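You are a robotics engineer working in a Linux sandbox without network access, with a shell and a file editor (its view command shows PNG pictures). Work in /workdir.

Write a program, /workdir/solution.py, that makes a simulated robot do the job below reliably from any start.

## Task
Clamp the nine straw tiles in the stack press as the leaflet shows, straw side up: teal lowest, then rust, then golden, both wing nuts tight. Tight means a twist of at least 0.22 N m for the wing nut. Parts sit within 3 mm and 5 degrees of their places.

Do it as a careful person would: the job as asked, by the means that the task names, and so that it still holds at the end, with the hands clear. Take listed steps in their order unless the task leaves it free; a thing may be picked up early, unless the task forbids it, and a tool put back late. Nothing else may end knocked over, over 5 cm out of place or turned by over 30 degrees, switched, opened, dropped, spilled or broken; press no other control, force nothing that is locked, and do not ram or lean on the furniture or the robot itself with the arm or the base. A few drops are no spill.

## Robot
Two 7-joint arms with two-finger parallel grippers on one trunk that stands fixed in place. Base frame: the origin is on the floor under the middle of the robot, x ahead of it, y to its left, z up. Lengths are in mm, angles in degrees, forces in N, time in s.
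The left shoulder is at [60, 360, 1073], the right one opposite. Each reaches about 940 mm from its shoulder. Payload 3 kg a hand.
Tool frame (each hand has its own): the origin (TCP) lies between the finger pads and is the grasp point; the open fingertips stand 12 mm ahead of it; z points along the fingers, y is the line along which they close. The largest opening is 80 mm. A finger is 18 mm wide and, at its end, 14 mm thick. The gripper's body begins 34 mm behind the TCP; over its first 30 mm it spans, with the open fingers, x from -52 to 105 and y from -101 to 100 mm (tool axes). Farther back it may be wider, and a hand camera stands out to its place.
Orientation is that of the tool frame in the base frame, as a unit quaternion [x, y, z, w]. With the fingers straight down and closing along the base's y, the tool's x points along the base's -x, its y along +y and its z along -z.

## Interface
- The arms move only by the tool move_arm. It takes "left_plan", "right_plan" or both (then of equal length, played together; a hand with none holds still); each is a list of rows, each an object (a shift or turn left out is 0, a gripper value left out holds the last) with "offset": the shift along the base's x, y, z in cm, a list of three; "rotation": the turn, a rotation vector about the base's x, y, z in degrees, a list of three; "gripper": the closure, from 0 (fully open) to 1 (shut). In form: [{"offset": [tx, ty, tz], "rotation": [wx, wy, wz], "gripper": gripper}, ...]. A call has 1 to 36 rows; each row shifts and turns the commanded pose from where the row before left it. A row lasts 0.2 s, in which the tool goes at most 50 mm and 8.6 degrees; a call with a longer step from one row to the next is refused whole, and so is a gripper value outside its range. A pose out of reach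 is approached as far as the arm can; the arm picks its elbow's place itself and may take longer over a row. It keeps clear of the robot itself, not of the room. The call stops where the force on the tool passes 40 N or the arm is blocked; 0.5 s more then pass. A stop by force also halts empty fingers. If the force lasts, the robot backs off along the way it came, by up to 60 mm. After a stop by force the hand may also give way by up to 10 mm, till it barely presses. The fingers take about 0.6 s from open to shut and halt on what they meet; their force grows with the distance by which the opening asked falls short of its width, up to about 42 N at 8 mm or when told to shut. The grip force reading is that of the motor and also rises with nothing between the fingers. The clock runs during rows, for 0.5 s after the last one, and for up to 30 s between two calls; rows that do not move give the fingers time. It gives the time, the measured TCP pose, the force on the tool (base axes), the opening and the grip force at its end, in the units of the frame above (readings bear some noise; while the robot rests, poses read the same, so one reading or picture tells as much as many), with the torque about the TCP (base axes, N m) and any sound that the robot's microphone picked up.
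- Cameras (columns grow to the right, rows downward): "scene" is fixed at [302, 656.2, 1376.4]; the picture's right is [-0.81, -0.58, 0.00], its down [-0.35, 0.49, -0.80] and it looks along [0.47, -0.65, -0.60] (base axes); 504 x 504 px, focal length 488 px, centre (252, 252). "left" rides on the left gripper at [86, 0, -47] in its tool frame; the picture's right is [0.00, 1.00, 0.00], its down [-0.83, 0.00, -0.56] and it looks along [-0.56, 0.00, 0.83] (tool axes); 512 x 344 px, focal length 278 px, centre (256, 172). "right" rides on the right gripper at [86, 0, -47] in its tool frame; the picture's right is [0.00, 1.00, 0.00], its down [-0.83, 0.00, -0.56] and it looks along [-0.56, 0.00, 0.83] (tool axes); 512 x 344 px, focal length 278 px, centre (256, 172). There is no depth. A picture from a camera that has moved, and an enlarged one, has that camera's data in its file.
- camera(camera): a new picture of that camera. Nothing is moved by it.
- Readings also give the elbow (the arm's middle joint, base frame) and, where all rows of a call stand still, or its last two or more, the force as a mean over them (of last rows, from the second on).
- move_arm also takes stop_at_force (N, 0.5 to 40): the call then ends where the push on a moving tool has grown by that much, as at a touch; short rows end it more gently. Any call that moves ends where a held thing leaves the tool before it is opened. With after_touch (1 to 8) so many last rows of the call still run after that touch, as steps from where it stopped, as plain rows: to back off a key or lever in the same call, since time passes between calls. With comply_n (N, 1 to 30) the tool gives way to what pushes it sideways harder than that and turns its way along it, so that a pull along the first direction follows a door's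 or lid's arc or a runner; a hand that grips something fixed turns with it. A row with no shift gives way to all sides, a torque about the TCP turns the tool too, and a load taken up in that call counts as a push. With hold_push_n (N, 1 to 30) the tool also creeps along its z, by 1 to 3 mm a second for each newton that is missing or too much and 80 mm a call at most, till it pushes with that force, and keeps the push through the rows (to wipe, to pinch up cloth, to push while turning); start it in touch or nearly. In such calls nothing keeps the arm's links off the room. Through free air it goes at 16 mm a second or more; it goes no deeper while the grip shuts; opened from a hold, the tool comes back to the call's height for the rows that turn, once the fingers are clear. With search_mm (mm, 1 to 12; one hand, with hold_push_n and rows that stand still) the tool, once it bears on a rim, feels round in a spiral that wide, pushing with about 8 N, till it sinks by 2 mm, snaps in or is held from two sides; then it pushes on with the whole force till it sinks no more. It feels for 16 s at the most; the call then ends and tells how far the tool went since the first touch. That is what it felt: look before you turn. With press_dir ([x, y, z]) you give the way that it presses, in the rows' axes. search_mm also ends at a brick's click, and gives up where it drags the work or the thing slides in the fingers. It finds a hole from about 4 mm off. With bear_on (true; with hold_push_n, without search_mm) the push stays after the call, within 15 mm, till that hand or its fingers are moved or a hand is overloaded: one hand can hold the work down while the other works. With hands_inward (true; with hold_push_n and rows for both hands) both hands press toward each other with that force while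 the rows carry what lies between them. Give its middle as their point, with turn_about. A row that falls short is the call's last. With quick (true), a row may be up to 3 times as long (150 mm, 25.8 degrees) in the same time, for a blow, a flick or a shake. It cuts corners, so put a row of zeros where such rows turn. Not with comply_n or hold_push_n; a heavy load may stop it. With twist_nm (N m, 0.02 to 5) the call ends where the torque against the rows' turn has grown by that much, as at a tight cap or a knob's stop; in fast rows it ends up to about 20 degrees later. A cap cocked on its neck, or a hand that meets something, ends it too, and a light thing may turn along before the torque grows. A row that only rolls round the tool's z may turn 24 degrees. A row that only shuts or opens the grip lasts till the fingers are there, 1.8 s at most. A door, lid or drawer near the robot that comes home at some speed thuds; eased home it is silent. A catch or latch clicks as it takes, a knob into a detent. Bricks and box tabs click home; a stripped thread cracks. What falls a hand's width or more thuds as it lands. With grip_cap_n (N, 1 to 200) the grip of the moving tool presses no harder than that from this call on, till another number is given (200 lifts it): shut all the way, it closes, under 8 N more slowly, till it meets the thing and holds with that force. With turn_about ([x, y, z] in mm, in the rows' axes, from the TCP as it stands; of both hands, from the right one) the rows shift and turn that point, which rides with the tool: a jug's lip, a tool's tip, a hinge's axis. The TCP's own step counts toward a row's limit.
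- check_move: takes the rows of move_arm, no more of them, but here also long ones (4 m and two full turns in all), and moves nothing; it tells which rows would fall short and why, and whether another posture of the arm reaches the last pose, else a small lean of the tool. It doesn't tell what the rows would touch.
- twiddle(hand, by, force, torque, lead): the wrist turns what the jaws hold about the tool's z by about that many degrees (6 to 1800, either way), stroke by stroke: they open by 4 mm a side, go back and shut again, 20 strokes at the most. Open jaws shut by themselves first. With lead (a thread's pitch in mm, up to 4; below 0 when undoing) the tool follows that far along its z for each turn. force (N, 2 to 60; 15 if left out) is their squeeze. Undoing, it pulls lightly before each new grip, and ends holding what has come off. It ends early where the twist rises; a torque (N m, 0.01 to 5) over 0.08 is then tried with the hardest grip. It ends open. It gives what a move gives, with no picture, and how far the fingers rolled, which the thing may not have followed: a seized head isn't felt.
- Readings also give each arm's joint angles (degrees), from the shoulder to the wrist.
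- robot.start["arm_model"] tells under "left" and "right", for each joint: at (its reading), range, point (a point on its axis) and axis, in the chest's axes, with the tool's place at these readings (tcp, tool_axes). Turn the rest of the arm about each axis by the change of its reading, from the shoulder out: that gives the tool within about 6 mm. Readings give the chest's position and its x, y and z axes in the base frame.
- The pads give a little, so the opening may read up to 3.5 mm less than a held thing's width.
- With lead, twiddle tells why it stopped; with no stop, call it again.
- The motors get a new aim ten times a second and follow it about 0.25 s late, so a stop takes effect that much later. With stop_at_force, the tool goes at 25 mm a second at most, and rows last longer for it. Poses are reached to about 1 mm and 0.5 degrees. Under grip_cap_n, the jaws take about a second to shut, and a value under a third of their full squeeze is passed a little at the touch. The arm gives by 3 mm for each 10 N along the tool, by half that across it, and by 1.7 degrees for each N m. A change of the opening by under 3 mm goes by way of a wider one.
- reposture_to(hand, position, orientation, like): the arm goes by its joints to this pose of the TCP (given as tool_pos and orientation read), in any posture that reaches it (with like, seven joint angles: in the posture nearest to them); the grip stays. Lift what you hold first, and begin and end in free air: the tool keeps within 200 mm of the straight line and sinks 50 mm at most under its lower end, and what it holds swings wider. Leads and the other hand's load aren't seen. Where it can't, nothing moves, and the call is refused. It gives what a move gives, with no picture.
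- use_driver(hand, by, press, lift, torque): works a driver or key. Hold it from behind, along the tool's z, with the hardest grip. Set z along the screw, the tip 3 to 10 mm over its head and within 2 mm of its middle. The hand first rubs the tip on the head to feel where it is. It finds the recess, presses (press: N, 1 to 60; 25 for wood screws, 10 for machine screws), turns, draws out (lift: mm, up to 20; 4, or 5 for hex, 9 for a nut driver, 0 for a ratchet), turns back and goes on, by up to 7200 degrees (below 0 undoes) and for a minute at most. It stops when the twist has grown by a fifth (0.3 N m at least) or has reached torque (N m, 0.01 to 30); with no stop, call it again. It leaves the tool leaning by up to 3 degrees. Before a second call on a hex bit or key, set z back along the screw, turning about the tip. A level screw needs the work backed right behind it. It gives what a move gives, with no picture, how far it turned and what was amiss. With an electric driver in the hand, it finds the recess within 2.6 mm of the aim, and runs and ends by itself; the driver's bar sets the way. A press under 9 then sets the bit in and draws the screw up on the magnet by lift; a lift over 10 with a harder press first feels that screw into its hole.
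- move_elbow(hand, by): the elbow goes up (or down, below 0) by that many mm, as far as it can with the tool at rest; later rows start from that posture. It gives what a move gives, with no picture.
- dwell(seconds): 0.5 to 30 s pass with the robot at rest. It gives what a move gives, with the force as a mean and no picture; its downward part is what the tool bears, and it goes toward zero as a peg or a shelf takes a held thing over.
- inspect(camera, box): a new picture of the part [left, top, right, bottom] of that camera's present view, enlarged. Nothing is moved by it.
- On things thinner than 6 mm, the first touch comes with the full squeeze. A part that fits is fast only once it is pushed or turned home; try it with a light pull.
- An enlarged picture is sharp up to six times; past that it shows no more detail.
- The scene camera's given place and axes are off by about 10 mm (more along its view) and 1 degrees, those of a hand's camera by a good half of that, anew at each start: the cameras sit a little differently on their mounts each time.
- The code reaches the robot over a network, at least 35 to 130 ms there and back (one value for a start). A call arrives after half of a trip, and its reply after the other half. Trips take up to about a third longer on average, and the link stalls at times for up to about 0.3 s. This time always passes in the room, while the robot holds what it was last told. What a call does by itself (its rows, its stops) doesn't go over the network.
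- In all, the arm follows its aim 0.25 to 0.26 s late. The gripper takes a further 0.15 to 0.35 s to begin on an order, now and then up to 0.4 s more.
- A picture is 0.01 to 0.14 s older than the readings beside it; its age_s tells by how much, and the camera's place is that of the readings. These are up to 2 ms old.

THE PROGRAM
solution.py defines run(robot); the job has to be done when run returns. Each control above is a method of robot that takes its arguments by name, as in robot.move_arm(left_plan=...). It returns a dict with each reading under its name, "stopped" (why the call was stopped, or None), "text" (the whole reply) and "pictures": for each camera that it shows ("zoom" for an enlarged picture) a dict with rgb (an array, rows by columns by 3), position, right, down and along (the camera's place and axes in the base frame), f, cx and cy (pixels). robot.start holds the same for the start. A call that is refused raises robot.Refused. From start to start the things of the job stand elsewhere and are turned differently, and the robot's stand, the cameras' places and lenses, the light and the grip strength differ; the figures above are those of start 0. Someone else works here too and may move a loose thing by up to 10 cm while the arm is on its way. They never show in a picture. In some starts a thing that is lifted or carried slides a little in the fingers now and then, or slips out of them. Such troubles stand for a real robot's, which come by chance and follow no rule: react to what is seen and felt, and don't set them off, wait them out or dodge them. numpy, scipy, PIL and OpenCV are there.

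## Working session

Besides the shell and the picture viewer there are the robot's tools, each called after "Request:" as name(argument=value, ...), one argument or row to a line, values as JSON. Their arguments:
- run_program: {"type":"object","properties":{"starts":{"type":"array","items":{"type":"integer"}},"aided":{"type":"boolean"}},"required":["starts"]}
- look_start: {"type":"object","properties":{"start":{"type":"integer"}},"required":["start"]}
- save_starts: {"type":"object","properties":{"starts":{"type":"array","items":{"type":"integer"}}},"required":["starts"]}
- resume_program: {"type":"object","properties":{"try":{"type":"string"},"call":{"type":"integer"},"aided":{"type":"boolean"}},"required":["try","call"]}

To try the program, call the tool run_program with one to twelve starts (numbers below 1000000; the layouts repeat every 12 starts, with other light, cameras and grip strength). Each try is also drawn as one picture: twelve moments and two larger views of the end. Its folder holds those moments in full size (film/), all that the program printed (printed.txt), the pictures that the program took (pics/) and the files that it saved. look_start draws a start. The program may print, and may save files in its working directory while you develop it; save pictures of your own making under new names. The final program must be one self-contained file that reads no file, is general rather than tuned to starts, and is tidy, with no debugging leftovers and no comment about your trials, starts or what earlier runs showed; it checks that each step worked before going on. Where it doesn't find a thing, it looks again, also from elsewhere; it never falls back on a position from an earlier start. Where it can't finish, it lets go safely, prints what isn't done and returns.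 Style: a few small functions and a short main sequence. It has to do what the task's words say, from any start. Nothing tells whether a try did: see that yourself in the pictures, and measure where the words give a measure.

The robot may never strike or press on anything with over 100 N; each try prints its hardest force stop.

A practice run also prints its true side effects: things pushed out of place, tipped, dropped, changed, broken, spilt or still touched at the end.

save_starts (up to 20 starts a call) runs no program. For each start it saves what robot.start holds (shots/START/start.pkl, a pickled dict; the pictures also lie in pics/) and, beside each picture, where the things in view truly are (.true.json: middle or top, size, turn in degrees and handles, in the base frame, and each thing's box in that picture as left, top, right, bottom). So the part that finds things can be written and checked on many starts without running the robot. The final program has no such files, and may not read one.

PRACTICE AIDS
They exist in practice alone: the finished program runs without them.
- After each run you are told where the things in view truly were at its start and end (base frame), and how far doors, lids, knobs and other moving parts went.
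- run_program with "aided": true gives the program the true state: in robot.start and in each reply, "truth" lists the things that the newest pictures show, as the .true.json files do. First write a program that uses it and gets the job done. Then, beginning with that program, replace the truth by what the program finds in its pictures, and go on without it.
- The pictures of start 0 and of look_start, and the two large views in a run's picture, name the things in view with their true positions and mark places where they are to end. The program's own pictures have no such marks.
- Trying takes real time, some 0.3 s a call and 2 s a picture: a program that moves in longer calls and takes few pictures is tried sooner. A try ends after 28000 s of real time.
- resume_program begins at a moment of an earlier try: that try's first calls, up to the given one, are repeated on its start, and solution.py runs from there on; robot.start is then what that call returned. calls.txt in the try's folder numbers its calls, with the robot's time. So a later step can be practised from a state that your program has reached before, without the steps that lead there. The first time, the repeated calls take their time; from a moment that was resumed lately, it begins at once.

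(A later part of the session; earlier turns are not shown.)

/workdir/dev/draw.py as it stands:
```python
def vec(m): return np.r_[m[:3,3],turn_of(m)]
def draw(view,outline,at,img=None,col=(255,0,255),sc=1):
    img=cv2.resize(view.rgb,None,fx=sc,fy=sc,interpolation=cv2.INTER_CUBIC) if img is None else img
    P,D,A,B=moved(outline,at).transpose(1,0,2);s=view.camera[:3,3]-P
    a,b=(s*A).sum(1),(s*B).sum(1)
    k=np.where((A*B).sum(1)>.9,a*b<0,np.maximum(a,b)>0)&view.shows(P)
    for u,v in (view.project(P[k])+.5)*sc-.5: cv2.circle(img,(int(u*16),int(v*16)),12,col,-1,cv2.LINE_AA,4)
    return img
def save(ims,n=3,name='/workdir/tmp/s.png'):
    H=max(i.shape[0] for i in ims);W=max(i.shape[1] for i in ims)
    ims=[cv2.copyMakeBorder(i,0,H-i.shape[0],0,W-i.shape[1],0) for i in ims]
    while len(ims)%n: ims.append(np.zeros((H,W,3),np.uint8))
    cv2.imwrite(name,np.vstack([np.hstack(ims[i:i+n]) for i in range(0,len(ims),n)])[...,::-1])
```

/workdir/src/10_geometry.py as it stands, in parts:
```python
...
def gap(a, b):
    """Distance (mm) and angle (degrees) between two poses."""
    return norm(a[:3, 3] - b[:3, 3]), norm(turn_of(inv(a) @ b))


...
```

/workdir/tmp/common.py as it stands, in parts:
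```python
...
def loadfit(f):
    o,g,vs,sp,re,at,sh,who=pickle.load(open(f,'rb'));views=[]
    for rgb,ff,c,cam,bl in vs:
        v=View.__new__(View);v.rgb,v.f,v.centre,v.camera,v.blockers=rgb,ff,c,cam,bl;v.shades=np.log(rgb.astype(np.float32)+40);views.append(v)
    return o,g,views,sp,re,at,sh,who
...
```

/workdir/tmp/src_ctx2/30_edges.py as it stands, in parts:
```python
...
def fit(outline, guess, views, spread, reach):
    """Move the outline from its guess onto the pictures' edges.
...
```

Request:
run_program(
  starts=[24,28,30,32,33,34,35,37,41,101,110,211],
)

```text
start 24: the program ran to its end; ended at 2059 s after 1092 calls; force stops 0; side effects: none; picture: runs/024_start24/film.png
truly, at the start (base frame, mm): iron press base middle [776.0, -7.0, 795.0], turned -92.0 degrees; teal straw tile middle [756.0, -310.0, 745.0], turned -94.0 degrees; teal straw tile middle [618.0, -102.0, 745.0], turned -59.0 degrees; teal straw tile middle [880.0, -401.0, 745.0], turned -113.0 degrees; beaded caul middle [589.0, 236.0, 747.0], turned -92.0 degrees; rust straw tile middle [663.0, -387.0, 745.0], turned -67.0 degrees; rust straw tile middle [662.0, -228.0, 745.0], turned -114.0 degrees; rust straw tile middle [875.0, -321.0, 745.0], turned -51.0 degrees; beaded caul middle [731.0, 318.0, 747.0], turned -97.0 degrees; golden straw tile middle [846.0, -239.0, 745.0], turned -94.0 degrees; golden straw tile middle [748.0, -222.0, 745.0], turned -117.0 degrees; golden straw tile middle [749.0, -404.0, 745.0], turned -103.0 degrees; dark pressure bar middle [833.0, 302.0, 749.0], turned -91.0 degrees; thick washer middle [609.0, 70.0, 744.0], turned -81.0 degrees; thick washer middle [654.0, 54.0, 744.0], turned -91.0 degrees; wing nut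 middle [627.0, 3.0, 751.0], turned -104.0 degrees
truly, at the end (base frame, mm): iron press base middle [776.0, -7.0, 795.0], turned -92.0 degrees; teal straw tile middle [779.0, 54.0, 767.0], turned -2.0 degrees; teal straw tile middle [776.0, -6.0, 767.0], turned -2.0 degrees; teal straw tile middle [773.0, -66.0, 767.0], turned 178.0 degrees; beaded caul middle [776.0, -6.0, 779.0], turned -92.0 degrees; rust straw tile middle [779.0, 55.0, 789.0], turned 88.0 degrees; rust straw tile middle [777.0, -5.0, 788.0], turned 178.0 degrees; rust straw tile middle [774.0, -65.0, 788.0], turned -2.0 degrees; beaded caul middle [776.0, -7.0, 800.0], turned -92.0 degrees; golden straw tile middle [773.0, -68.0, 810.0], turned -2.0 degrees; golden straw tile middle [776.0, -7.0, 810.0], turned -92.0 degrees; dark pressure bar middle [777.0, -6.0, 824.0], turned -92.0 degrees; thick washer middle [781.0, 103.0, 837.0], turned -85.0 degrees; thick washer middle [773.0, -117.0, 836.0], turned -55.0 degrees; wing nut middle [781.0, 103.0, 852.0], turned -130.0 degrees; wing nut middle [772.0, -117.0, 851.0], turned -84.0 degrees
 251.0 TROUBLE the right hand did not get where it should (stopped in row 8 (right hand): the held thing left the tool; the commanded pose is now the measured one)
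 334.9 TROUBLE the caul has slipped out
 778.6 TROUBLE the golden tile has slipped
The nine tiles are in the press, and both wing nuts are tight.

start 28: the program ran to its end; ended at 2023 s after 1030 calls; force stops 0; side effects: none; picture: runs/024_start28/film.png
truly, at the start (base frame, mm): iron press base middle [794.0, -28.0, 795.0], turned -73.0 degrees; teal straw tile middle [738.0, -324.0, 745.0], turned -86.0 degrees; teal straw tile middle [614.0, -174.0, 745.0], turned -111.0 degrees; teal straw tile middle [832.0, -387.0, 745.0], turned -99.0 degrees; beaded caul middle [639.0, 323.0, 747.0], turned -83.0 degrees; rust straw tile middle [589.0, -288.0, 745.0], turned -83.0 degrees; rust straw tile middle [757.0, -224.0, 745.0], turned -75.0 degrees; rust straw tile middle [817.0, -314.0, 745.0], turned -67.0 degrees; beaded caul middle [783.0, 298.0, 747.0], turned -116.0 degrees; golden straw tile middle [869.0, -217.0, 745.0], turned -107.0 degrees; golden straw tile middle [681.0, -256.0, 745.0], turned -98.0 degrees; golden straw tile middle [762.0, -413.0, 745.0], turned -92.0 degrees; dark pressure bar middle [939.0, 297.0, 749.0], turned -76.0 degrees; thick washer middle [659.0, 89.0, 744.0], turned -80.0 degrees; thick washer middle [619.0, 0.0, 744.0], turned -124.0 degrees; wing nut middle [679.0, -40.0, 751.0], turned -81.0 degrees
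truly, at the end (base frame, mm): iron press base middle [794.0, -28.0, 795.0], turned -73.0 degrees; teal straw tile middle [777.0, 29.0, 767.0], turned 17.0 degrees; teal straw tile middle [794.0, -28.0, 767.0], turned -73.0 degrees; teal straw tile middle [811.0, -85.0, 767.0], turned -163.0 degrees; beaded caul middle [794.0, -28.0, 779.0], turned -73.0 degrees; rust straw tile middle [811.0, -86.0, 788.0], turned -73.0 degrees; rust straw tile middle [776.0, 29.0, 789.0], turned 17.0 degrees; rust straw tile middle [794.0, -28.0, 788.0], turned -73.0 degrees; beaded caul middle [795.0, -28.0, 800.0], turned -73.0 degrees; golden straw tile middle [777.0, 30.0, 810.0], turned 17.0 degrees; dark pressure bar middle [795.0, -28.0, 824.0], turned -73.0 degrees; thick washer middle [827.0, -134.0, 837.0], turned -65.0 degrees; thick washer middle [763.0, 77.0, 837.0], turned -94.0 degrees; wing nut middle [826.0, -134.0, 852.0], turned 6.0 degrees; wing nut middle [763.0, 77.0, 852.0], turned -171.0 degrees; crank wheel middle [670.0, 560.0, 760.0], turned -90.0 degrees
The nine tiles are in the press, and both wing nuts are tight.

start 30: the program ran to its end; ended at 1912 s after 1014 calls; force stops 0; side effects: none; picture: runs/024_start30/film.png
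truly, at the start (base frame, mm): iron press base middle [773.0, -26.0, 795.0], turned -78.0 degrees; teal straw tile middle [757.0, -310.0, 745.0], turned -105.0 degrees; teal straw tile middle [625.0, -189.0, 745.0], turned -109.0 degrees; teal straw tile middle [839.0, -424.0, 745.0], turned -99.0 degrees; beaded caul middle [652.0, 267.0, 747.0], turned -83.0 degrees; rust straw tile middle [654.0, -390.0, 745.0], turned -87.0 degrees; rust straw tile middle [743.0, -227.0, 745.0], turned -73.0 degrees; rust straw tile middle [869.0, -323.0, 745.0], turned -100.0 degrees; beaded caul middle [762.0, 279.0, 747.0], turned -85.0 degrees; golden straw tile middle [828.0, -227.0, 745.0], turned -74.0 degrees; golden straw tile middle [652.0, -303.0, 745.0], turned -105.0 degrees; golden straw tile middle [753.0, -431.0, 745.0], turned -57.0 degrees; dark pressure bar middle [879.0, 322.0, 749.0], turned -88.0 degrees; thick washer middle [668.0, 107.0, 744.0], turned -88.0 degrees; thick washer middle [670.0, 19.0, 744.0], turned -71.0 degrees; wing nut middle [622.0, -3.0, 751.0], turned -70.0 degrees
truly, at the end (base frame, mm): iron press base middle [773.0, -26.0, 795.0], turned -78.0 degrees; teal straw tile middle [761.0, 32.0, 767.0], turned -78.0 degrees; teal straw tile middle [773.0, -25.0, 767.0], turned 102.0 degrees; teal straw tile middle [785.0, -85.0, 767.0], turned -168.0 degrees; beaded caul middle [774.0, -26.0, 779.0], turned -78.0 degrees; rust straw tile middle [762.0, 32.0, 789.0], turned 12.0 degrees; rust straw tile middle [774.0, -27.0, 788.0], turned -168.0 degrees; beaded caul middle [773.0, -26.0, 800.0], turned -78.0 degrees; golden straw tile middle [774.0, -27.0, 810.0], turned -78.0 degrees; golden straw tile middle [761.0, 33.0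, 810.0], turned 102.0 degrees; dark pressure bar middle [773.0, -26.0, 824.0], turned -78.0 degrees; thick washer middle [751.0, 81.0, 837.0], turned -100.0 degrees; thick washer middle [796.0, -134.0, 837.0], turned -43.0 degrees; wing nut middle [795.0, -134.0, 851.0], turned -82.0 degrees; wing nut middle [750.0, 82.0, 852.0], turned -143.0 degrees
 796.8 TROUBLE the pressure bar does not lie right
The nine tiles are in the press, and both wing nuts are tight.

start 32: the program ran to its end; ended at 1929 s after 1042 calls; force stops 0; side effects: none; picture: runs/024_start32/film.png
truly, at the start (base frame, mm): iron press base middle [776.0, -37.0, 795.0], turned -101.0 degrees; teal straw tile middle [738.0, -312.0, 745.0], turned -90.0 degrees; teal straw tile middle [610.0, -205.0, 745.0], turned -92.0 degrees; teal straw tile middle [927.0, -351.0, 745.0], turned -47.0 degrees; beaded caul middle [615.0, 319.0, 747.0], turned -82.0 degrees; rust straw tile middle [587.0, -401.0, 745.0], turned -93.0 degrees; rust straw tile middle [752.0, -219.0, 745.0], turned -93.0 degrees; rust straw tile middle [909.0, -231.0, 745.0], turned -68.0 degrees; beaded caul middle [722.0, 335.0, 747.0], turned -95.0 degrees; golden straw tile middle [831.0, -228.0, 745.0], turned -76.0 degrees; golden straw tile middle [622.0, -326.0, 745.0], turned -76.0 degrees; golden straw tile middle [795.0, -426.0, 745.0], turned -56.0 degrees; dark pressure bar middle [843.0, 264.0, 749.0], turned -90.0 degrees; thick washer middle [689.0, 144.0, 744.0], turned -64.0 degrees; thick washer middle [650.0, -63.0, 744.0], turned -106.0 degrees; wing nut middle [620.0, 24.0, 751.0], turned -106.0 degrees
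truly, at the end (base frame, mm): iron press base middle [776.0, -37.0, 795.0], turned -101.0 degrees; teal straw tile middle [787.0, 23.0, 767.0], turned -101.0 degrees; teal straw tile middle [776.0, -36.0, 767.0], turned -101.0 degrees; teal straw tile middle [764.0, -95.0, 767.0], turned -101.0 degrees; beaded caul middle [775.0, -37.0, 779.0], turned -101.0 degrees; rust straw tile middle [775.0, -37.0, 788.0], turned -101.0 degrees; rust straw tile middle [787.0, 23.0, 789.0], turned -101.0 degrees; rust straw tile middle [763.0, -96.0, 788.0], turned 169.0 degrees; beaded caul middle [777.0, -36.0, 801.0], turned -101.0 degrees; dark pressure bar middle [777.0, -37.0, 824.0], turned -101.0 degrees; thick washer middle [797.0, 71.0, 837.0], turned -73.0 degrees; thick washer middle [755.0, -145.0, 837.0], turned -65.0 degrees; wing nut middle [797.0, 71.0, 852.0], turned -143.0 degrees; wing nut middle [754.0, -145.0, 852.0], turned -17.0 degrees; crank wheel middle [670.0, 560.0, 760.0], turned -90.0 degrees
The nine tiles are in the press, and both wing nuts are tight.

start 33: the program ran to its end; ended at 1905 s after 998 calls; force stops 0; side effects: none; picture: runs/024_start33/film.png
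truly, at the start (base frame, mm): iron press base middle [776.0, -17.0, 795.0], turned -97.0 degrees; teal straw tile middle [763.0, -311.0, 745.0], turned -93.0 degrees; teal straw tile middle [611.0, -185.0, 745.0], turned -70.0 degrees; teal straw tile middle [909.0, -321.0, 745.0], turned -63.0 degrees; beaded caul middle [674.0, 269.0, 747.0], turned -91.0 degrees; rust straw tile middle [617.0, -406.0, 745.0], turned -125.0 degrees; rust straw tile middle [732.0, -214.0, 745.0], turned -115.0 degrees; rust straw tile middle [834.0, -320.0, 745.0], turned -90.0 degrees; beaded caul middle [752.0, 320.0, 747.0], turned -90.0 degrees; golden straw tile middle [891.0, -185.0, 745.0], turned -118.0 degrees; golden straw tile middle [677.0, -311.0, 745.0], turned -90.0 degrees; golden straw tile middle [798.0, -427.0, 745.0], turned -58.0 degrees; dark pressure bar middle [855.0, 325.0, 749.0], turned -102.0 degrees; thick washer middle [601.0, 43.0, 744.0], turned -58.0 degrees; thick washer middle [657.0, 81.0, 744.0], turned -116.0 degrees; wing nut middle [649.0, -28.0, 751.0], turned -110.0 degrees
truly, at the end (base frame, mm): iron press base middle [775.0, -17.0, 795.0], turned -97.0 degrees; teal straw tile middle [776.0, -16.0, 767.0], turned -7.0 degrees; teal straw tile middle [782.0, 44.0, 767.0], turned -7.0 degrees; beaded caul middle [776.0, -17.0, 779.0], turned 83.0 degrees; rust straw tile middle [777.0, -17.0, 788.0], turned -7.0 degrees; rust straw tile middle [784.0, 43.0, 788.0], turned -7.0 degrees; beaded caul middle [775.0, -17.0, 801.0], turned -97.0 degrees; golden straw tile middle [774.0, -18.0, 810.0], turned -97.0 degrees; golden straw tile middle [782.0, 42.0, 810.0], turned 83.0 degrees; dark pressure bar middle [776.0, -17.0, 824.0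], turned 83.0 degrees; thick washer middle [789.0, 92.0, 837.0], turned -43.0 degrees; thick washer middle [763.0, -126.0, 837.0], turned -96.0 degrees; wing nut middle [789.0, 93.0, 852.0], turned -153.0 degrees; wing nut middle [762.0, -126.0, 852.0], turned -8.0 degrees; crank wheel middle [670.0, 560.0, 760.0], turned -90.0 degrees
 847.8 TROUBLE the wing nut is not where it was
The nine tiles are in the press, and both wing nuts are tight.

start 34: the program ran to its end; ended at 1865 s after 986 calls; force stops 0; side effects: none; picture: runs/024_start34/film.png
truly, at the start (base frame, mm): iron press base middle [769.0, 14.0, 795.0], turned -87.0 degrees; teal straw tile middle [767.0, -310.0, 745.0], turned -92.0 degrees; teal straw tile middle [665.0, -166.0, 745.0], turned -93.0 degrees; teal straw tile middle [908.0, -370.0, 745.0], turned -122.0 degrees; beaded caul middle [601.0, 268.0, 747.0], turned -94.0 degrees; rust straw tile middle [633.0, -388.0, 745.0], turned -100.0 degrees; rust straw tile middle [737.0, -173.0, 745.0], turned -86.0 degrees; rust straw tile middle [833.0, -302.0, 745.0], turned -87.0 degrees; beaded caul middle [719.0, 312.0, 747.0], turned -98.0 degrees; golden straw tile middle [851.0, -196.0, 745.0], turned -91.0 degrees; golden straw tile middle [595.0, -223.0, 745.0], turned -97.0 degrees; golden straw tile middle [722.0, -384.0, 745.0], turned -64.0 degrees; dark pressure bar middle [835.0, 318.0, 749.0], turned -91.0 degrees; thick washer middle [662.0, 95.0, 744.0], turned -117.0 degrees; thick washer middle [632.0, 33.0, 744.0], turned -93.0 degrees; wing nut middle [654.0, -51.0, 751.0], turned -89.0 degrees
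truly, at the end (base frame, mm): iron press base middle [770.0, 15.0, 795.0], turned -87.0 degrees; teal straw tile middle [767.0, 74.0, 767.0], turned 3.0 degrees; teal straw tile middle [770.0, 15.0, 767.0], turned -87.0 degrees; teal straw tile middle [773.0, -45.0, 767.0], turned -177.0 degrees; beaded caul middle [770.0, 15.0, 779.0], turned -87.0 degrees; rust straw tile middle [774.0, -44.0, 788.0], turned -87.0 degrees; rust straw tile middle [771.0, 16.0, 788.0], turned -177.0 degrees; rust straw tile middle [768.0, 75.0, 789.0], turned -87.0 degrees; beaded caul middle [769.0, 15.0, 800.0], turned -87.0 degrees; golden straw tile middle [770.0, 16.0, 810.0], turned -87.0 degrees; dark pressure bar middle [770.0, 15.0, 824.0], turned -87.0 degrees; thick washer middle [776.0, -95.0, 837.0], turned -52.0 degrees; thick washer middle [765.0, 124.0, 837.0], turned -124.0 degrees; wing nut middle [775.0, -95.0, 852.0], turned 15.0 degrees; wing nut middle [764.0, 124.0, 852.0], turned 179.0 degrees
The nine tiles are in the press, and both wing nuts are tight.

start 35: the program ran to its end; ended at 2066 s after 1094 calls; force stops 0; side effects: none; picture: runs/024_start35/film.png
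truly, at the start (base frame, mm): iron press base middle [769.0, 4.0, 795.0], turned -82.0 degrees; teal straw tile middle [761.0, -324.0, 745.0], turned -89.0 degrees; teal straw tile middle [665.0, -232.0, 745.0], turned -115.0 degrees; teal straw tile middle [910.0, -281.0, 745.0], turned -83.0 degrees; beaded caul middle [609.0, 313.0, 747.0], turned -88.0 degrees; rust straw tile middle [644.0, -420.0, 745.0], turned -76.0 degrees; rust straw tile middle [750.0, -239.0, 745.0], turned -63.0 degrees; rust straw tile middle [923.0, -199.0, 745.0], turned -54.0 degrees; beaded caul middle [740.0, 327.0, 747.0], turned -83.0 degrees; golden straw tile middle [834.0, -228.0, 745.0], turned -105.0 degrees; golden straw tile middle [624.0, -335.0, 745.0], turned -85.0 degrees; golden straw tile middle [838.0, -427.0, 745.0], turned -69.0 degrees; dark pressure bar middle [831.0, 345.0, 749.0], turned -88.0 degrees; thick washer middle [670.0, 122.0, 744.0], turned -71.0 degrees; thick washer middle [631.0, -52.0, 744.0], turned -98.0 degrees; wing nut middle [621.0, 2.0, 751.0], turned -91.0 degrees
truly, at the end (base frame, mm): iron press base middle [768.0, 4.0, 795.0], turned -82.0 degrees; teal straw tile middle [768.0, 4.0, 767.0], turned 8.0 degrees; teal straw tile middle [776.0, -55.0, 767.0], turned -82.0 degrees; teal straw tile middle [760.0, 64.0, 767.0], turned 8.0 degrees; beaded caul middle [768.0, 4.0, 801.0], turned -81.0 degrees; rust straw tile middle [769.0, 3.0, 788.0], turned 98.0 degrees; rust straw tile middle [760.0, 63.0, 788.0], turned 8.0 degrees; rust straw tile middle [776.0, -56.0, 788.0], turned 8.0 degrees; beaded caul middle [768.0, 4.0, 779.0], turned -82.0 degrees; dark pressure bar middle [769.0, 5.0, 824.0], turned -82.0 degrees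; thick washer middle [784.0, -104.0, 837.0], turned -3.0 degrees; thick washer middle [752.0, 114.0, 837.0], turned -29.0 degrees; wing nut middle [752.0, 113.0, 852.0], turned -104.0 degrees; wing nut middle [784.0, -104.0, 852.0], turned 59.0 degrees; crank wheel middle [670.0, 560.0, 760.0], turned -90.0 degrees
 863.7 TROUBLE the pressure bar does not lie right
The nine tiles are in the press, and both wing nuts are tight.

start 37: the program ran to its end; ended at 2037 s after 1084 calls; force stops 0; side effects: none; picture: runs/024_start37/film.png
truly, at the start (base frame, mm): iron press base middle [773.0, -2.0, 795.0], turned -83.0 degrees; teal straw tile middle [761.0, -302.0, 745.0], turned -77.0 degrees; teal straw tile middle [618.0, -214.0, 745.0], turned -95.0 degrees; teal straw tile middle [900.0, -414.0, 745.0], turned -87.0 degrees; beaded caul middle [651.0, 263.0, 747.0], turned -86.0 degrees; rust straw tile middle [654.0, -428.0, 745.0], turned -87.0 degrees; rust straw tile middle [712.0, -196.0, 745.0], turned -94.0 degrees; rust straw tile middle [836.0, -323.0, 745.0], turned -87.0 degrees; beaded caul middle [747.0, 292.0, 747.0], turned -83.0 degrees; golden straw tile middle [791.0, -204.0, 745.0], turned -78.0 degrees; golden straw tile middle [634.0, -316.0, 745.0], turned -112.0 degrees; golden straw tile middle [755.0, -401.0, 745.0], turned -93.0 degrees; dark pressure bar middle [895.0, 285.0, 749.0], turned -76.0 degrees; thick washer middle [593.0, 59.0, 744.0], turned -97.0 degrees; thick washer middle [676.0, -45.0, 744.0], turned -84.0 degrees; wing nut middle [629.0, -16.0, 751.0], turned -79.0 degrees
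truly, at the end (base frame, mm): iron press base middle [773.0, -2.0, 795.0], turned -83.0 degrees; teal straw tile middle [766.0, 58.0, 767.0], turned 7.0 degrees; teal straw tile middle [773.0, -2.0, 767.0], turned 7.0 degrees; teal straw tile middle [780.0, -61.0, 767.0], turned -173.0 degrees; beaded caul middle [773.0, -3.0, 779.0], turned -83.0 degrees; rust straw tile middle [780.0, -63.0, 788.0], turned -83.0 degrees; rust straw tile middle [773.0, -4.0, 788.0], turned -173.0 degrees; rust straw tile middle [766.0, 57.0, 789.0], turned 7.0 degrees; beaded caul middle [774.0, -3.0, 800.0], turned -83.0 degrees; golden straw tile middle [782.0, -63.0, 810.0], turned -83.0 degrees; golden straw tile middle [773.0, -2.0, 810.0], turned -83.0 degrees; golden straw tile middle [766.0, 57.0, 810.0], turned 7.0 degrees; dark pressure bar middle [773.0, -2.0, 824.0], turned -83.0 degrees; thick washer middle [760.0, 107.0, 837.0], turned -62.0 degrees; thick washer middle [787.0, -111.0, 837.0], turned -16.0 degrees; wing nut middle [759.0, 107.0, 852.0], turned -171.0 degrees
 289.9 TROUBLE the caul is not where it was
The nine tiles are in the press, and both wing nuts are tight.

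start 41: the program ran to its end; ended at 1966 s after 1059 calls; force stops 0; side effects: none; picture: runs/024_start41/film.png
truly, at the start (base frame, mm): iron press base middle [781.0, -14.0, 795.0], turned -98.0 degrees; teal straw tile middle [767.0, -322.0, 745.0], turned -85.0 degrees; teal straw tile middle [597.0, -134.0, 745.0], turned -89.0 degrees; teal straw tile middle [941.0, -378.0, 745.0], turned -100.0 degrees; beaded caul middle [658.0, 316.0, 747.0], turned -82.0 degrees; rust straw tile middle [679.0, -401.0, 745.0], turned -66.0 degrees; rust straw tile middle [734.0, -214.0, 745.0], turned -92.0 degrees; rust straw tile middle [841.0, -352.0, 745.0], turned -98.0 degrees; beaded caul middle [755.0, 270.0, 747.0], turned -93.0 degrees; golden straw tile middle [809.0, -202.0, 745.0], turned -100.0 degrees; golden straw tile middle [646.0, -310.0, 745.0], turned -107.0 degrees; golden straw tile middle [759.0, -437.0, 745.0], turned -86.0 degrees; dark pressure bar middle [839.0, 290.0, 749.0], turned -91.0 degrees; thick washer middle [643.0, 126.0, 744.0], turned -57.0 degrees; thick washer middle [627.0, 68.0, 744.0], turned -118.0 degrees; wing nut middle [676.0, -14.0, 751.0], turned -97.0 degrees
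truly, at the end (base frame, mm): iron press base middle [780.0, -14.0, 795.0], turned -98.0 degrees; teal straw tile middle [789.0, 46.0, 767.0], turned -8.0 degrees; teal straw tile middle [780.0, -13.0, 767.0], turned 172.0 degrees; teal straw tile middle [772.0, -74.0, 767.0], turned 172.0 degrees; beaded caul middle [780.0, -14.0, 779.0], turned -98.0 degrees; rust straw tile middle [780.0, -14.0, 788.0], turned 83.0 degrees; rust straw tile middle [789.0, 46.0, 788.0], turned -7.0 degrees; beaded caul middle [781.0, -14.0, 800.0], turned 82.0 degrees; dark pressure bar middle [780.0, -14.0, 824.0], turned -98.0 degrees; thick washer middle [796.0, 95.0, 837.0], turned -63.0 degrees; thick washer middle [766.0, -123.0, 837.0], turned -152.0 degrees; wing nut middle [765.0, -123.0, 851.0], turned -74.0 degrees; wing nut middle [795.0, 95.0, 852.0], turned -118.0 degrees
The nine tiles are in the press, and both wing nuts are tight.

start 101: the program ran to its end; ended at 1273 s after 474 calls; force stops 2, the hardest at 40 N; side effects: none; picture: runs/024_start101/film.png
truly, at the start (base frame, mm): iron press base middle [781.0, -14.0, 795.0], turned -98.0 degrees; teal straw tile middle [767.0, -321.0, 745.0], turned -84.0 degrees; teal straw tile middle [597.0, -134.0, 745.0], turned -89.0 degrees; teal straw tile middle [941.0, -378.0, 745.0], turned -100.0 degrees; beaded caul middle [658.0, 316.0, 747.0], turned -82.0 degrees; rust straw tile middle [679.0, -401.0, 745.0], turned -66.0 degrees; rust straw tile middle [734.0, -214.0, 745.0], turned -92.0 degrees; rust straw tile middle [841.0, -352.0, 745.0], turned -98.0 degrees; beaded caul middle [755.0, 270.0, 747.0], turned -93.0 degrees; golden straw tile middle [809.0, -202.0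, 745.0], turned -100.0 degrees; golden straw tile middle [646.0, -310.0, 745.0], turned -107.0 degrees; golden straw tile middle [759.0, -437.0, 745.0], turned -86.0 degrees; dark pressure bar middle [839.0, 290.0, 749.0], turned -91.0 degrees; thick washer middle [643.0, 127.0, 744.0], turned -57.0 degrees; thick washer middle [627.0, 68.0, 744.0], turned -118.0 degrees; wing nut middle [676.0, -14.0, 751.0], turned -97.0 degrees
truly, at the end (base frame, mm): iron press base middle [781.0, -14.0, 795.0], turned -98.0 degrees; teal straw tile middle [767.0, -321.0, 745.0], turned -84.0 degrees; teal straw tile middle [597.0, -136.0, 745.0], turned -89.0 degrees; teal straw tile middle [941.0, -378.0, 745.0], turned -100.0 degrees; beaded caul middle [780.0, -14.0, 772.0], turned -98.0 degrees; rust straw tile middle [679.0, -401.0, 745.0], turned -66.0 degrees; rust straw tile middle [734.0, -214.0, 745.0], turned -92.0 degrees; rust straw tile middle [841.0, -352.0, 745.0], turned -98.0 degrees; beaded caul middle [781.0, -14.0, 786.0], turned 82.0 degrees; golden straw tile middle [809.0, -202.0, 745.0], turned -100.0 degrees; golden straw tile middle [646.0, -310.0, 745.0], turned -107.0 degrees; golden straw tile middle [759.0, -437.0, 745.0], turned -86.0 degrees; dark pressure bar middle [782.0, -15.0, 802.0], turned -98.0 degrees; thick washer middle [643.0, 127.0, 744.0], turned -57.0 degrees; thick washer middle [627.0, 68.0, 744.0], turned -118.0 degrees; wing nut middle [676.0, -14.0, 751.0], turned -97.0 degrees
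 329.3 GOT IT 0
 519.1 GOT IT 1
 726.9 GOT IT 2
 912.0 GOT IT 3
1078.1 GOT IT 4
1249.4 GOT IT 5

start 110: the program ran to its end; ended at 1404 s after 556 calls; force stops 1, the hardest at 40 N; side effects: none; picture: runs/024_start110/film.png
truly, at the start (base frame, mm): iron press base middle [770.0, -12.0, 795.0], turned -98.0 degrees; teal straw tile middle [747.0, -290.0, 745.0], turned -95.0 degrees; teal straw tile middle [649.0, -174.0, 745.0], turned -117.0 degrees; teal straw tile middle [929.0, -351.0, 745.0], turned -104.0 degrees; beaded caul middle [619.0, 318.0, 747.0], turned -92.0 degrees; rust straw tile middle [594.0, -359.0, 745.0], turned -104.0 degrees; rust straw tile middle [741.0, -203.0, 745.0], turned -85.0 degrees; rust straw tile middle [823.0, -316.0, 745.0], turned -121.0 degrees; beaded caul middle [727.0, 310.0, 747.0], turned -100.0 degrees; golden straw tile middle [856.0, -211.0, 745.0], turned -98.0 degrees; golden straw tile middle [608.0, -267.0, 745.0], turned -125.0 degrees; golden straw tile middle [859.0, -424.0, 745.0], turned -97.0 degrees; dark pressure bar middle [837.0, 332.0, 749.0], turned -96.0 degrees; thick washer middle [642.0, 141.0, 744.0], turned -123.0 degrees; thick washer middle [677.0, 82.0, 744.0], turned -100.0 degrees; wing nut middle [631.0, -11.0, 751.0], turned -108.0 degrees
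truly, at the end (base frame, mm): iron press base middle [770.0, -12.0, 795.0], turned -98.0 degrees; teal straw tile middle [747.0, -290.0, 745.0], turned -95.0 degrees; teal straw tile middle [649.0, -174.0, 745.0], turned -117.0 degrees; teal straw tile middle [929.0, -351.0, 745.0], turned -104.0 degrees; beaded caul middle [770.0, -13.0, 772.0], turned -98.0 degrees; rust straw tile middle [594.0, -359.0, 745.0], turned -104.0 degrees; rust straw tile middle [741.0, -203.0, 745.0], turned -85.0 degrees; rust straw tile middle [823.0, -316.0, 745.0], turned -121.0 degrees; beaded caul middle [770.0, -12.0, 786.0], turned -98.0 degrees; golden straw tile middle [856.0, -211.0, 745.0], turned -98.0 degrees; golden straw tile middle [608.0, -267.0, 745.0], turned -125.0 degrees; golden straw tile middle [859.0, -424.0, 745.0], turned -97.0 degrees; dark pressure bar middle [771.0, -13.0, 802.0], turned 82.0 degrees; thick washer middle [642.0, 141.0, 744.0], turned -123.0 degrees; thick washer middle [677.0, 82.0, 744.0], turned -100.0 degrees; wing nut middle [695.0, 50.0, 749.0], turned 70.0 degrees
 294.5 GOT IT 0
 422.9 GOT IT 1
 555.1 GOT IT 2
 660.2 TROUBLE the left hand did not get where it should (stopped in row 12 (left hand): the held thing left the tool; the commanded pose is now the measured one)
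 705.5 GOT IT 3
 876.7 TROUBLE the wing nut has slipped out
 969.4 TROUBLE the left hand did not get where it should (stopped in row 12 (left hand): the held thing left the tool; the commanded pose is now the measured one)
1222.5 GOT IT 4
1381.7 GOT IT 5

start 211: the program ran to its end; ended at 1771 s after 716 calls; force stops 0; side effects: none; picture: runs/024_start211/film.png
truly, at the start (base frame, mm): iron press base middle [754.0, -15.0, 795.0], turned -95.0 degrees; teal straw tile middle [752.0, -296.0, 745.0], turned -98.0 degrees; teal straw tile middle [673.0, -217.0, 745.0], turned -82.0 degrees; teal straw tile middle [925.0, -363.0, 745.0], turned -113.0 degrees; beaded caul middle [651.0, 301.0, 747.0], turned -84.0 degrees; rust straw tile middle [666.0, -392.0, 745.0], turned -69.0 degrees; rust straw tile middle [746.0, -204.0, 745.0], turned -79.0 degrees; rust straw tile middle [829.0, -348.0, 745.0], turned -108.0 degrees; beaded caul middle [744.0, 343.0, 747.0], turned -92.0 degrees; golden straw tile middle [826.0, -251.0, 745.0], turned -87.0 degrees; golden straw tile middle [593.0, -218.0, 745.0], turned -94.0 degrees; golden straw tile middle [737.0, -390.0, 745.0], turned -89.0 degrees; dark pressure bar middle [909.0, 298.0, 749.0], turned -75.0 degrees; thick washer middle [604.0, 67.0, 744.0], turned -100.0 degrees; thick washer middle [652.0, 26.0, 744.0], turned -84.0 degrees; wing nut middle [638.0, -40.0, 751.0], turned -99.0 degrees
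truly, at the end (base frame, mm): iron press base middle [754.0, -15.0, 795.0], turned -95.0 degrees; teal straw tile middle [691.0, -295.0, 745.0], turned -4.0 degrees; teal straw tile middle [673.0, -218.0, 745.0], turned -82.0 degrees; teal straw tile middle [925.0, -363.0, 745.0], turned -113.0 degrees; beaded caul middle [600.0, 239.0, 747.0], turned 85.0 degrees; rust straw tile middle [599.0, -302.0, 745.0], turned -95.0 degrees; rust straw tile middle [746.0, -204.0, 745.0], turned -79.0 degrees; rust straw tile middle [676.0, -252.0, 755.0], turned -109.0 degrees; beaded caul middle [744.0, 343.0, 747.0], turned -92.0 degrees; golden straw tile middle [826.0, -251.0, 745.0], turned -87.0 degrees; golden straw tile middle [682.0, 119.0, 745.0], turned 175.0 degrees; golden straw tile middle [781.0, -329.0, 745.0], turned -4.0 degrees; dark pressure bar middle [909.0, 298.0, 749.0], turned -75.0 degrees; thick washer middle [604.0, 67.0, 744.0], turned -100.0 degrees; thick washer middle [652.0, 26.0, 744.0], turned -84.0 degrees; wing nut middle [638.0, -40.0, 751.0], turned -99.0 degrees
 446.5 CLEARED teal tile flip
 665.3 CLEARED rust tile base
 926.8 CLEARED golden tile tile
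1129.8 CLEARED teal tile edge
1335.3 CLEARED caul plank
1427.5 CLEARED rust tile tile
1770.7 CLEARED golden tile flip
```

```bash
cd /workdir; cp -r src tmp/src_024; for s in 24 28 30 32 33 34 35 37 41; do echo -n "$s: "; grep TWIST runs/024_start$s/dev.txt | tail -3 | awk '{printf "%s %s, ", $3, $4}'; grep -c SOUND runs/024_start$s/dev.txt; done;  grep -v "^ *[0-9.]* [lr] " runs/024_start30/dev.txt | awk '$1>=740 && $1<900' | cut -c1-150; grep -v "^ *[0-9.]* [lr] " runs/024_start35/dev.txt | awk '$1>=845 && $1<870' | cut -c1-150; grep -h "passed its limit" runs/024_start*/dev.txt | cut -c1-150
```

```text
24: right 0.39, left 0.52, right 0.57, 0
28: right 0.35, right 0.32, right 0.36, 0
30: left 0.32, left 0.46, right 0.69, 0
32: right 0.47, left 0.55, right 0.53, 0
33: right 0.56, left 0.36, right 0.61, 0
34: right 0.34, right 0.33, right 0.37, 0
35: right 0.42, left 0.52, right 0.46, 0
37: left 0.58, right 0.34, right 0.37, 0
41: left 0.29, left 0.47, right 0.62, 0
 754.5   fit 67 measure_stack. change [-0.87, 0.04, -0.23, -0.01, 0.0, -0.0] share 0.83 at [772.1 -24.6 739.3  -0.   -0.  102.2]
 763.0   fit 68 approach. change [-1.28, -0.33, 0.4, -0.0, -0.02, 0.08] share 1.00 at [843.8 323.8 739.5   0.   -0.   93.2]
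 763.0 carry pressure bar left 9 [840.5 383.7 753.5 -86.8  -0.    0. ] [759.3  34.9 829.5 -77.8  -0.   -0. ]
 777.1   fit 69 check_load. change [-0.02, -0.05, 0.36, -0.09, -0.36, 0.27] share 0.97 at [772.6 -23.5 862.1  -0.2  -0.4 -77.7]
 792.6 short pressure bar 0.5 True
 796.8   fit 70 measure_stack. change [-0.23, -0.68, -0.1, -0.0, 0.0, 0.31] share 0.79 at [772.8 -24.7 739.2  -0.   -0.  102.5]
 796.8   fit 71 check_placed. change [3.67, -0.01, -0.0, 0.06, -0.02, 0.05] share 0.81 at [772.  -21.1 815.2   0.1   0.  102.5]
 796.8 TROUBLE the pressure bar does not lie right
 806.3 STEP 76 0
 806.3 put right pressure bar [772.  -21.1 815.2   0.    0.  102.5]
 818.5   fit 72 approach. change [-3.76, 0.04, -0.22, -0.0, 0.0, 0.02] share 0.97 at [772.8 -24.8 815.   -0.    0.  102.5]
 818.5 carry pressure bar left 8 [759.8  33.8 829.  -77.5   0.   -0. ] [759.   37.5 829.2 -77.5  -0.   -0. ]
 847.6   fit 73 measure_stack. change [0.11, 0.63, 0.21, -0.01, 0.0, -0.32] share 0.83 at [772.2 -24.7 739.4  -0.   -0.  102.2]
 855.2   fit 74 approach. change [-0.13, -0.32, -0.43, 0.0, 0.01, 0.09] share 0.99 at [599.4 270.8 739.6   0.    0.  -77.4]
 855.2 carry pressure bar left 12 [586.4 329.4 753.6 -77.4  -0.   -0. ] [759.9  33.9 829.2 -77.5  -0.   -0. ]
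 867.8   fit 75 check_load. change [0.14, 0.11, 0.41, -0.12, -0.22, 0.33] share 0.99 at [771.8 -24.9 863.2  -0.3   0.  -77.3]
 886.8 short pressure bar 0.3 True
 891.0   fit 76 measure_stack. change [-0.39, 0.26, -0.47, -0.0, -0.0, -0.07] share 0.82 at [772.  -25.2 738.9  -0.   -0.  102.1]
 891.0   fit 77 check_placed. change [-0.13, -0.01, -0.01, -0.02, 0.03, 0.05] share 0.98 at [772.  -25.3 814.9  -0.    0.  102.1]
 891.0 STEP 94 110
 899.6   fit 78 approach. change [0.64, -0.58, -0.19, 0.0, 0.0, 0.29] share 0.97 at [668.  107.4 739.7   0.    0.    1.4]
 899.6 carry washer left 10 [666.9 109.2 754.6 -58.6  10.    0. ] [748.5  84.4 847.8 -77.9  10.   -0. ]
 859.9 short pressure bar -0.1 True
 863.7   fit 71 measure_stack. change [0.17, 0.54, -0.99, -0.0, -0.0, -0.15] share 0.85 at [767.6   3.  739.2  -0.   -0.   98.3]
 863.7   fit 72 check_placed. change [4.05, 0.03, -0.04, 0.13, 0.01, 0.06] share 0.82 at [767.    7.  815.2   0.1   0.1  98.4]
 863.7 TROUBLE the pressure bar does not lie right
 620.0 r take.move 7 {'stop_at_force': 5} [607.6 -70.5 753.7 169.8   9.8   0. ] w 50.7 F [-5.8 -6.8 25.3] M [-0.01, 0.0, 0.01] q [  -2   50   31  101 
1130.0 l take.move 7 {'stop_at_force': 5} [563.1 170.6 753.7 -16.8  10.1  -0.1] w 51.2 F [-3.1  0.3  4.2] M [-0.02, 0.01, -0.03] q [ 19  32   0 132  -
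1272.0 l take.move 7 {'stop_at_force': 5} [561.2  82.1 753.9 -21.3   9.9  -0.1] w 50.6 F [-5.2  2.2 12.4] M [0.03, 0.03, 0.0] q [ 37  36  -6 125  11  
```

```bash
cd /workdir; grep -v "^ *[0-9.]* [lr] " runs/024_start211/dev.txt | awk '$1>=1335' | cut -c1-150 | head -12; cat > tmp/b5.py <<'EOF'
exec(open('/workdir/tmp/common.py').read())
import re,collections
BT={0:(776,-7),1:(773,-2.5),2:(770,-12),3:(778,-39),4:(794,-28),5:(781,-14),6:(773,-26),7:(754,-15),8:(776,-37),9:(776,-17),10:(769.5,14),11:(769,4)}
R=collections.defaultdict(list)
for d in sorted(glob.glob('runs/024_start??'))[int(sys.argv[1])::2]:
    for f in sorted(glob.glob(d+'/fit*.pkl')):
        o,g,vs,sp,re_,at,sh,who=loadfit(f)
        if who.split('.')[0] not in('check_placed','measure_stack','approach') and not (who.startswith('check_load') and sp[4]>2): continue
        a,s=fit(o,g,vs,np.minimum(sp,2),3); dd=gap(a,at)[0]
        R[who].append(s>sh)
        if dd>1 and s>sh-0.03:
            b=np.array(BT[int(d[-2:])%12]); print(f[9:],who,'wide %.2f narrow %.2f'%(sh,s),'d %.1f'%dd, (at[:2,3]-b,a[:2,3]-b) if who.startswith('meas') else (inv(g)@at)[:3,3])
print({k:(sum(v),len(v)) for k,v in R.items()})
EOF
(python3 tmp/b5.py 0 > tmp/o0.txt &  python3 tmp/b5.py 1 > tmp/o1.txt; wait; cat tmp/o0.txt tmp/o1.txt | sed 's/np.int64//g;s/array//g')
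```

```text
1335.3 CLEARED caul plank
1351.9   fit 23 approach. change [0.4, -0.19, -0.74, 0.0, -0.01, 0.23] share 0.86 at [ 829.3 -347.5  739.1    0.    -0.    71.5]
1351.9 carry rust tile right 4 [ 829.3 -347.5  754.6   71.5    0.    -0. ] 
1366.0 dropped rust tile tile [ 677.2 -252.5]
1407.1   fit 24 calibrate. change [-0.12, 0.21, 0.24, -0.04, -0.01, -0.02] share 0.92 at [754.4 -15.5 740.4  -0.   -0.1  85.2]
1427.5 CLEARED rust tile tile
1439.7   fit 25 approach. change [0.27, -0.01, -0.43, 0.0, 0.0, 0.09] share 1.00 at [ 737.3 -389.9  739.6   -0.     0.     0.4]
1439.7 carry golden tile right 4 [ 737.3 -389.9  755.1    0.4   -0.     0. ] 
1447.6 turn over
1565.1   fit 26 calibrate. change [-0.02, 0.16, 0.05, -0.01, -0.02, -0.02] share 0.92 at [754.8 -15.7 739.2  -0.   -0.   85.3]
1651.7 FALLEN? golden tile 27
1651.7 put right upturned tile [760.2 160.4 739.8   0.4  -0.9  -4.8]
start30/fit066.pkl check_placed. wide 0.73 narrow 0.96 d 2.0 [0.23 3.01 0.06]
start30/fit071.pkl check_placed. wide 0.81 narrow 0.94 d 3.7 [ 3.67 -0.01 -0.  ]
start33/fit043.pkl check_placed. wide 0.68 narrow 0.71 d 4.4 [-1.01 -2.58  0.1 ]
start35/fit014.pkl check_placed. wide 0.93 narrow 1.00 d 1.7 [-1.59 -0.17  0.33]
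start35/fit031.pkl check_placed. wide 0.92 narrow 0.93 d 1.4 [-0.19 -2.37  0.22]
start35/fit072.pkl check_placed. wide 0.82 narrow 0.94 d 4.2 [ 4.05  0.03 -0.04]
start41/fit072.pkl check_placed. wide 0.86 narrow 0.98 d 3.3 [3.04 0.06 0.13]
{'approach.': ((16), 94), 'measure_stack.': ((36), 156), 'check_placed.': ((22), 72), 'check_load.': ((4), 17)}
start28/fit003.pkl approach. wide 0.94 narrow 0.94 d 1.4 [ 0.08  0.14 -0.23]
start34/fit037.pkl measure_stack. wide 0.64 narrow 0.69 d 2.6 (([ 0.11, -2.14]), ([-0.83, -0.19]))
start34/fit038.pkl check_placed. wide 0.87 narrow 0.93 d 1.3 [-0.59 -1.13 -0.18]
start37/fit022.pkl approach. wide 0.26 narrow 0.30 d 5.3 [ 3.87 -6.28 -0.16]
start37/fit034.pkl approach. wide 0.72 narrow 0.80 d 1.2 [0.9  0.28 0.3 ]
start37/fit045.pkl check_placed. wide 0.74 narrow 0.79 d 4.9 [-0.71  2.59  0.1 ]
{'approach.': ((13), 70), 'measure_stack.': ((30), 122), 'check_placed.': ((20), 56), 'check_load.': ((2), 12)}
```

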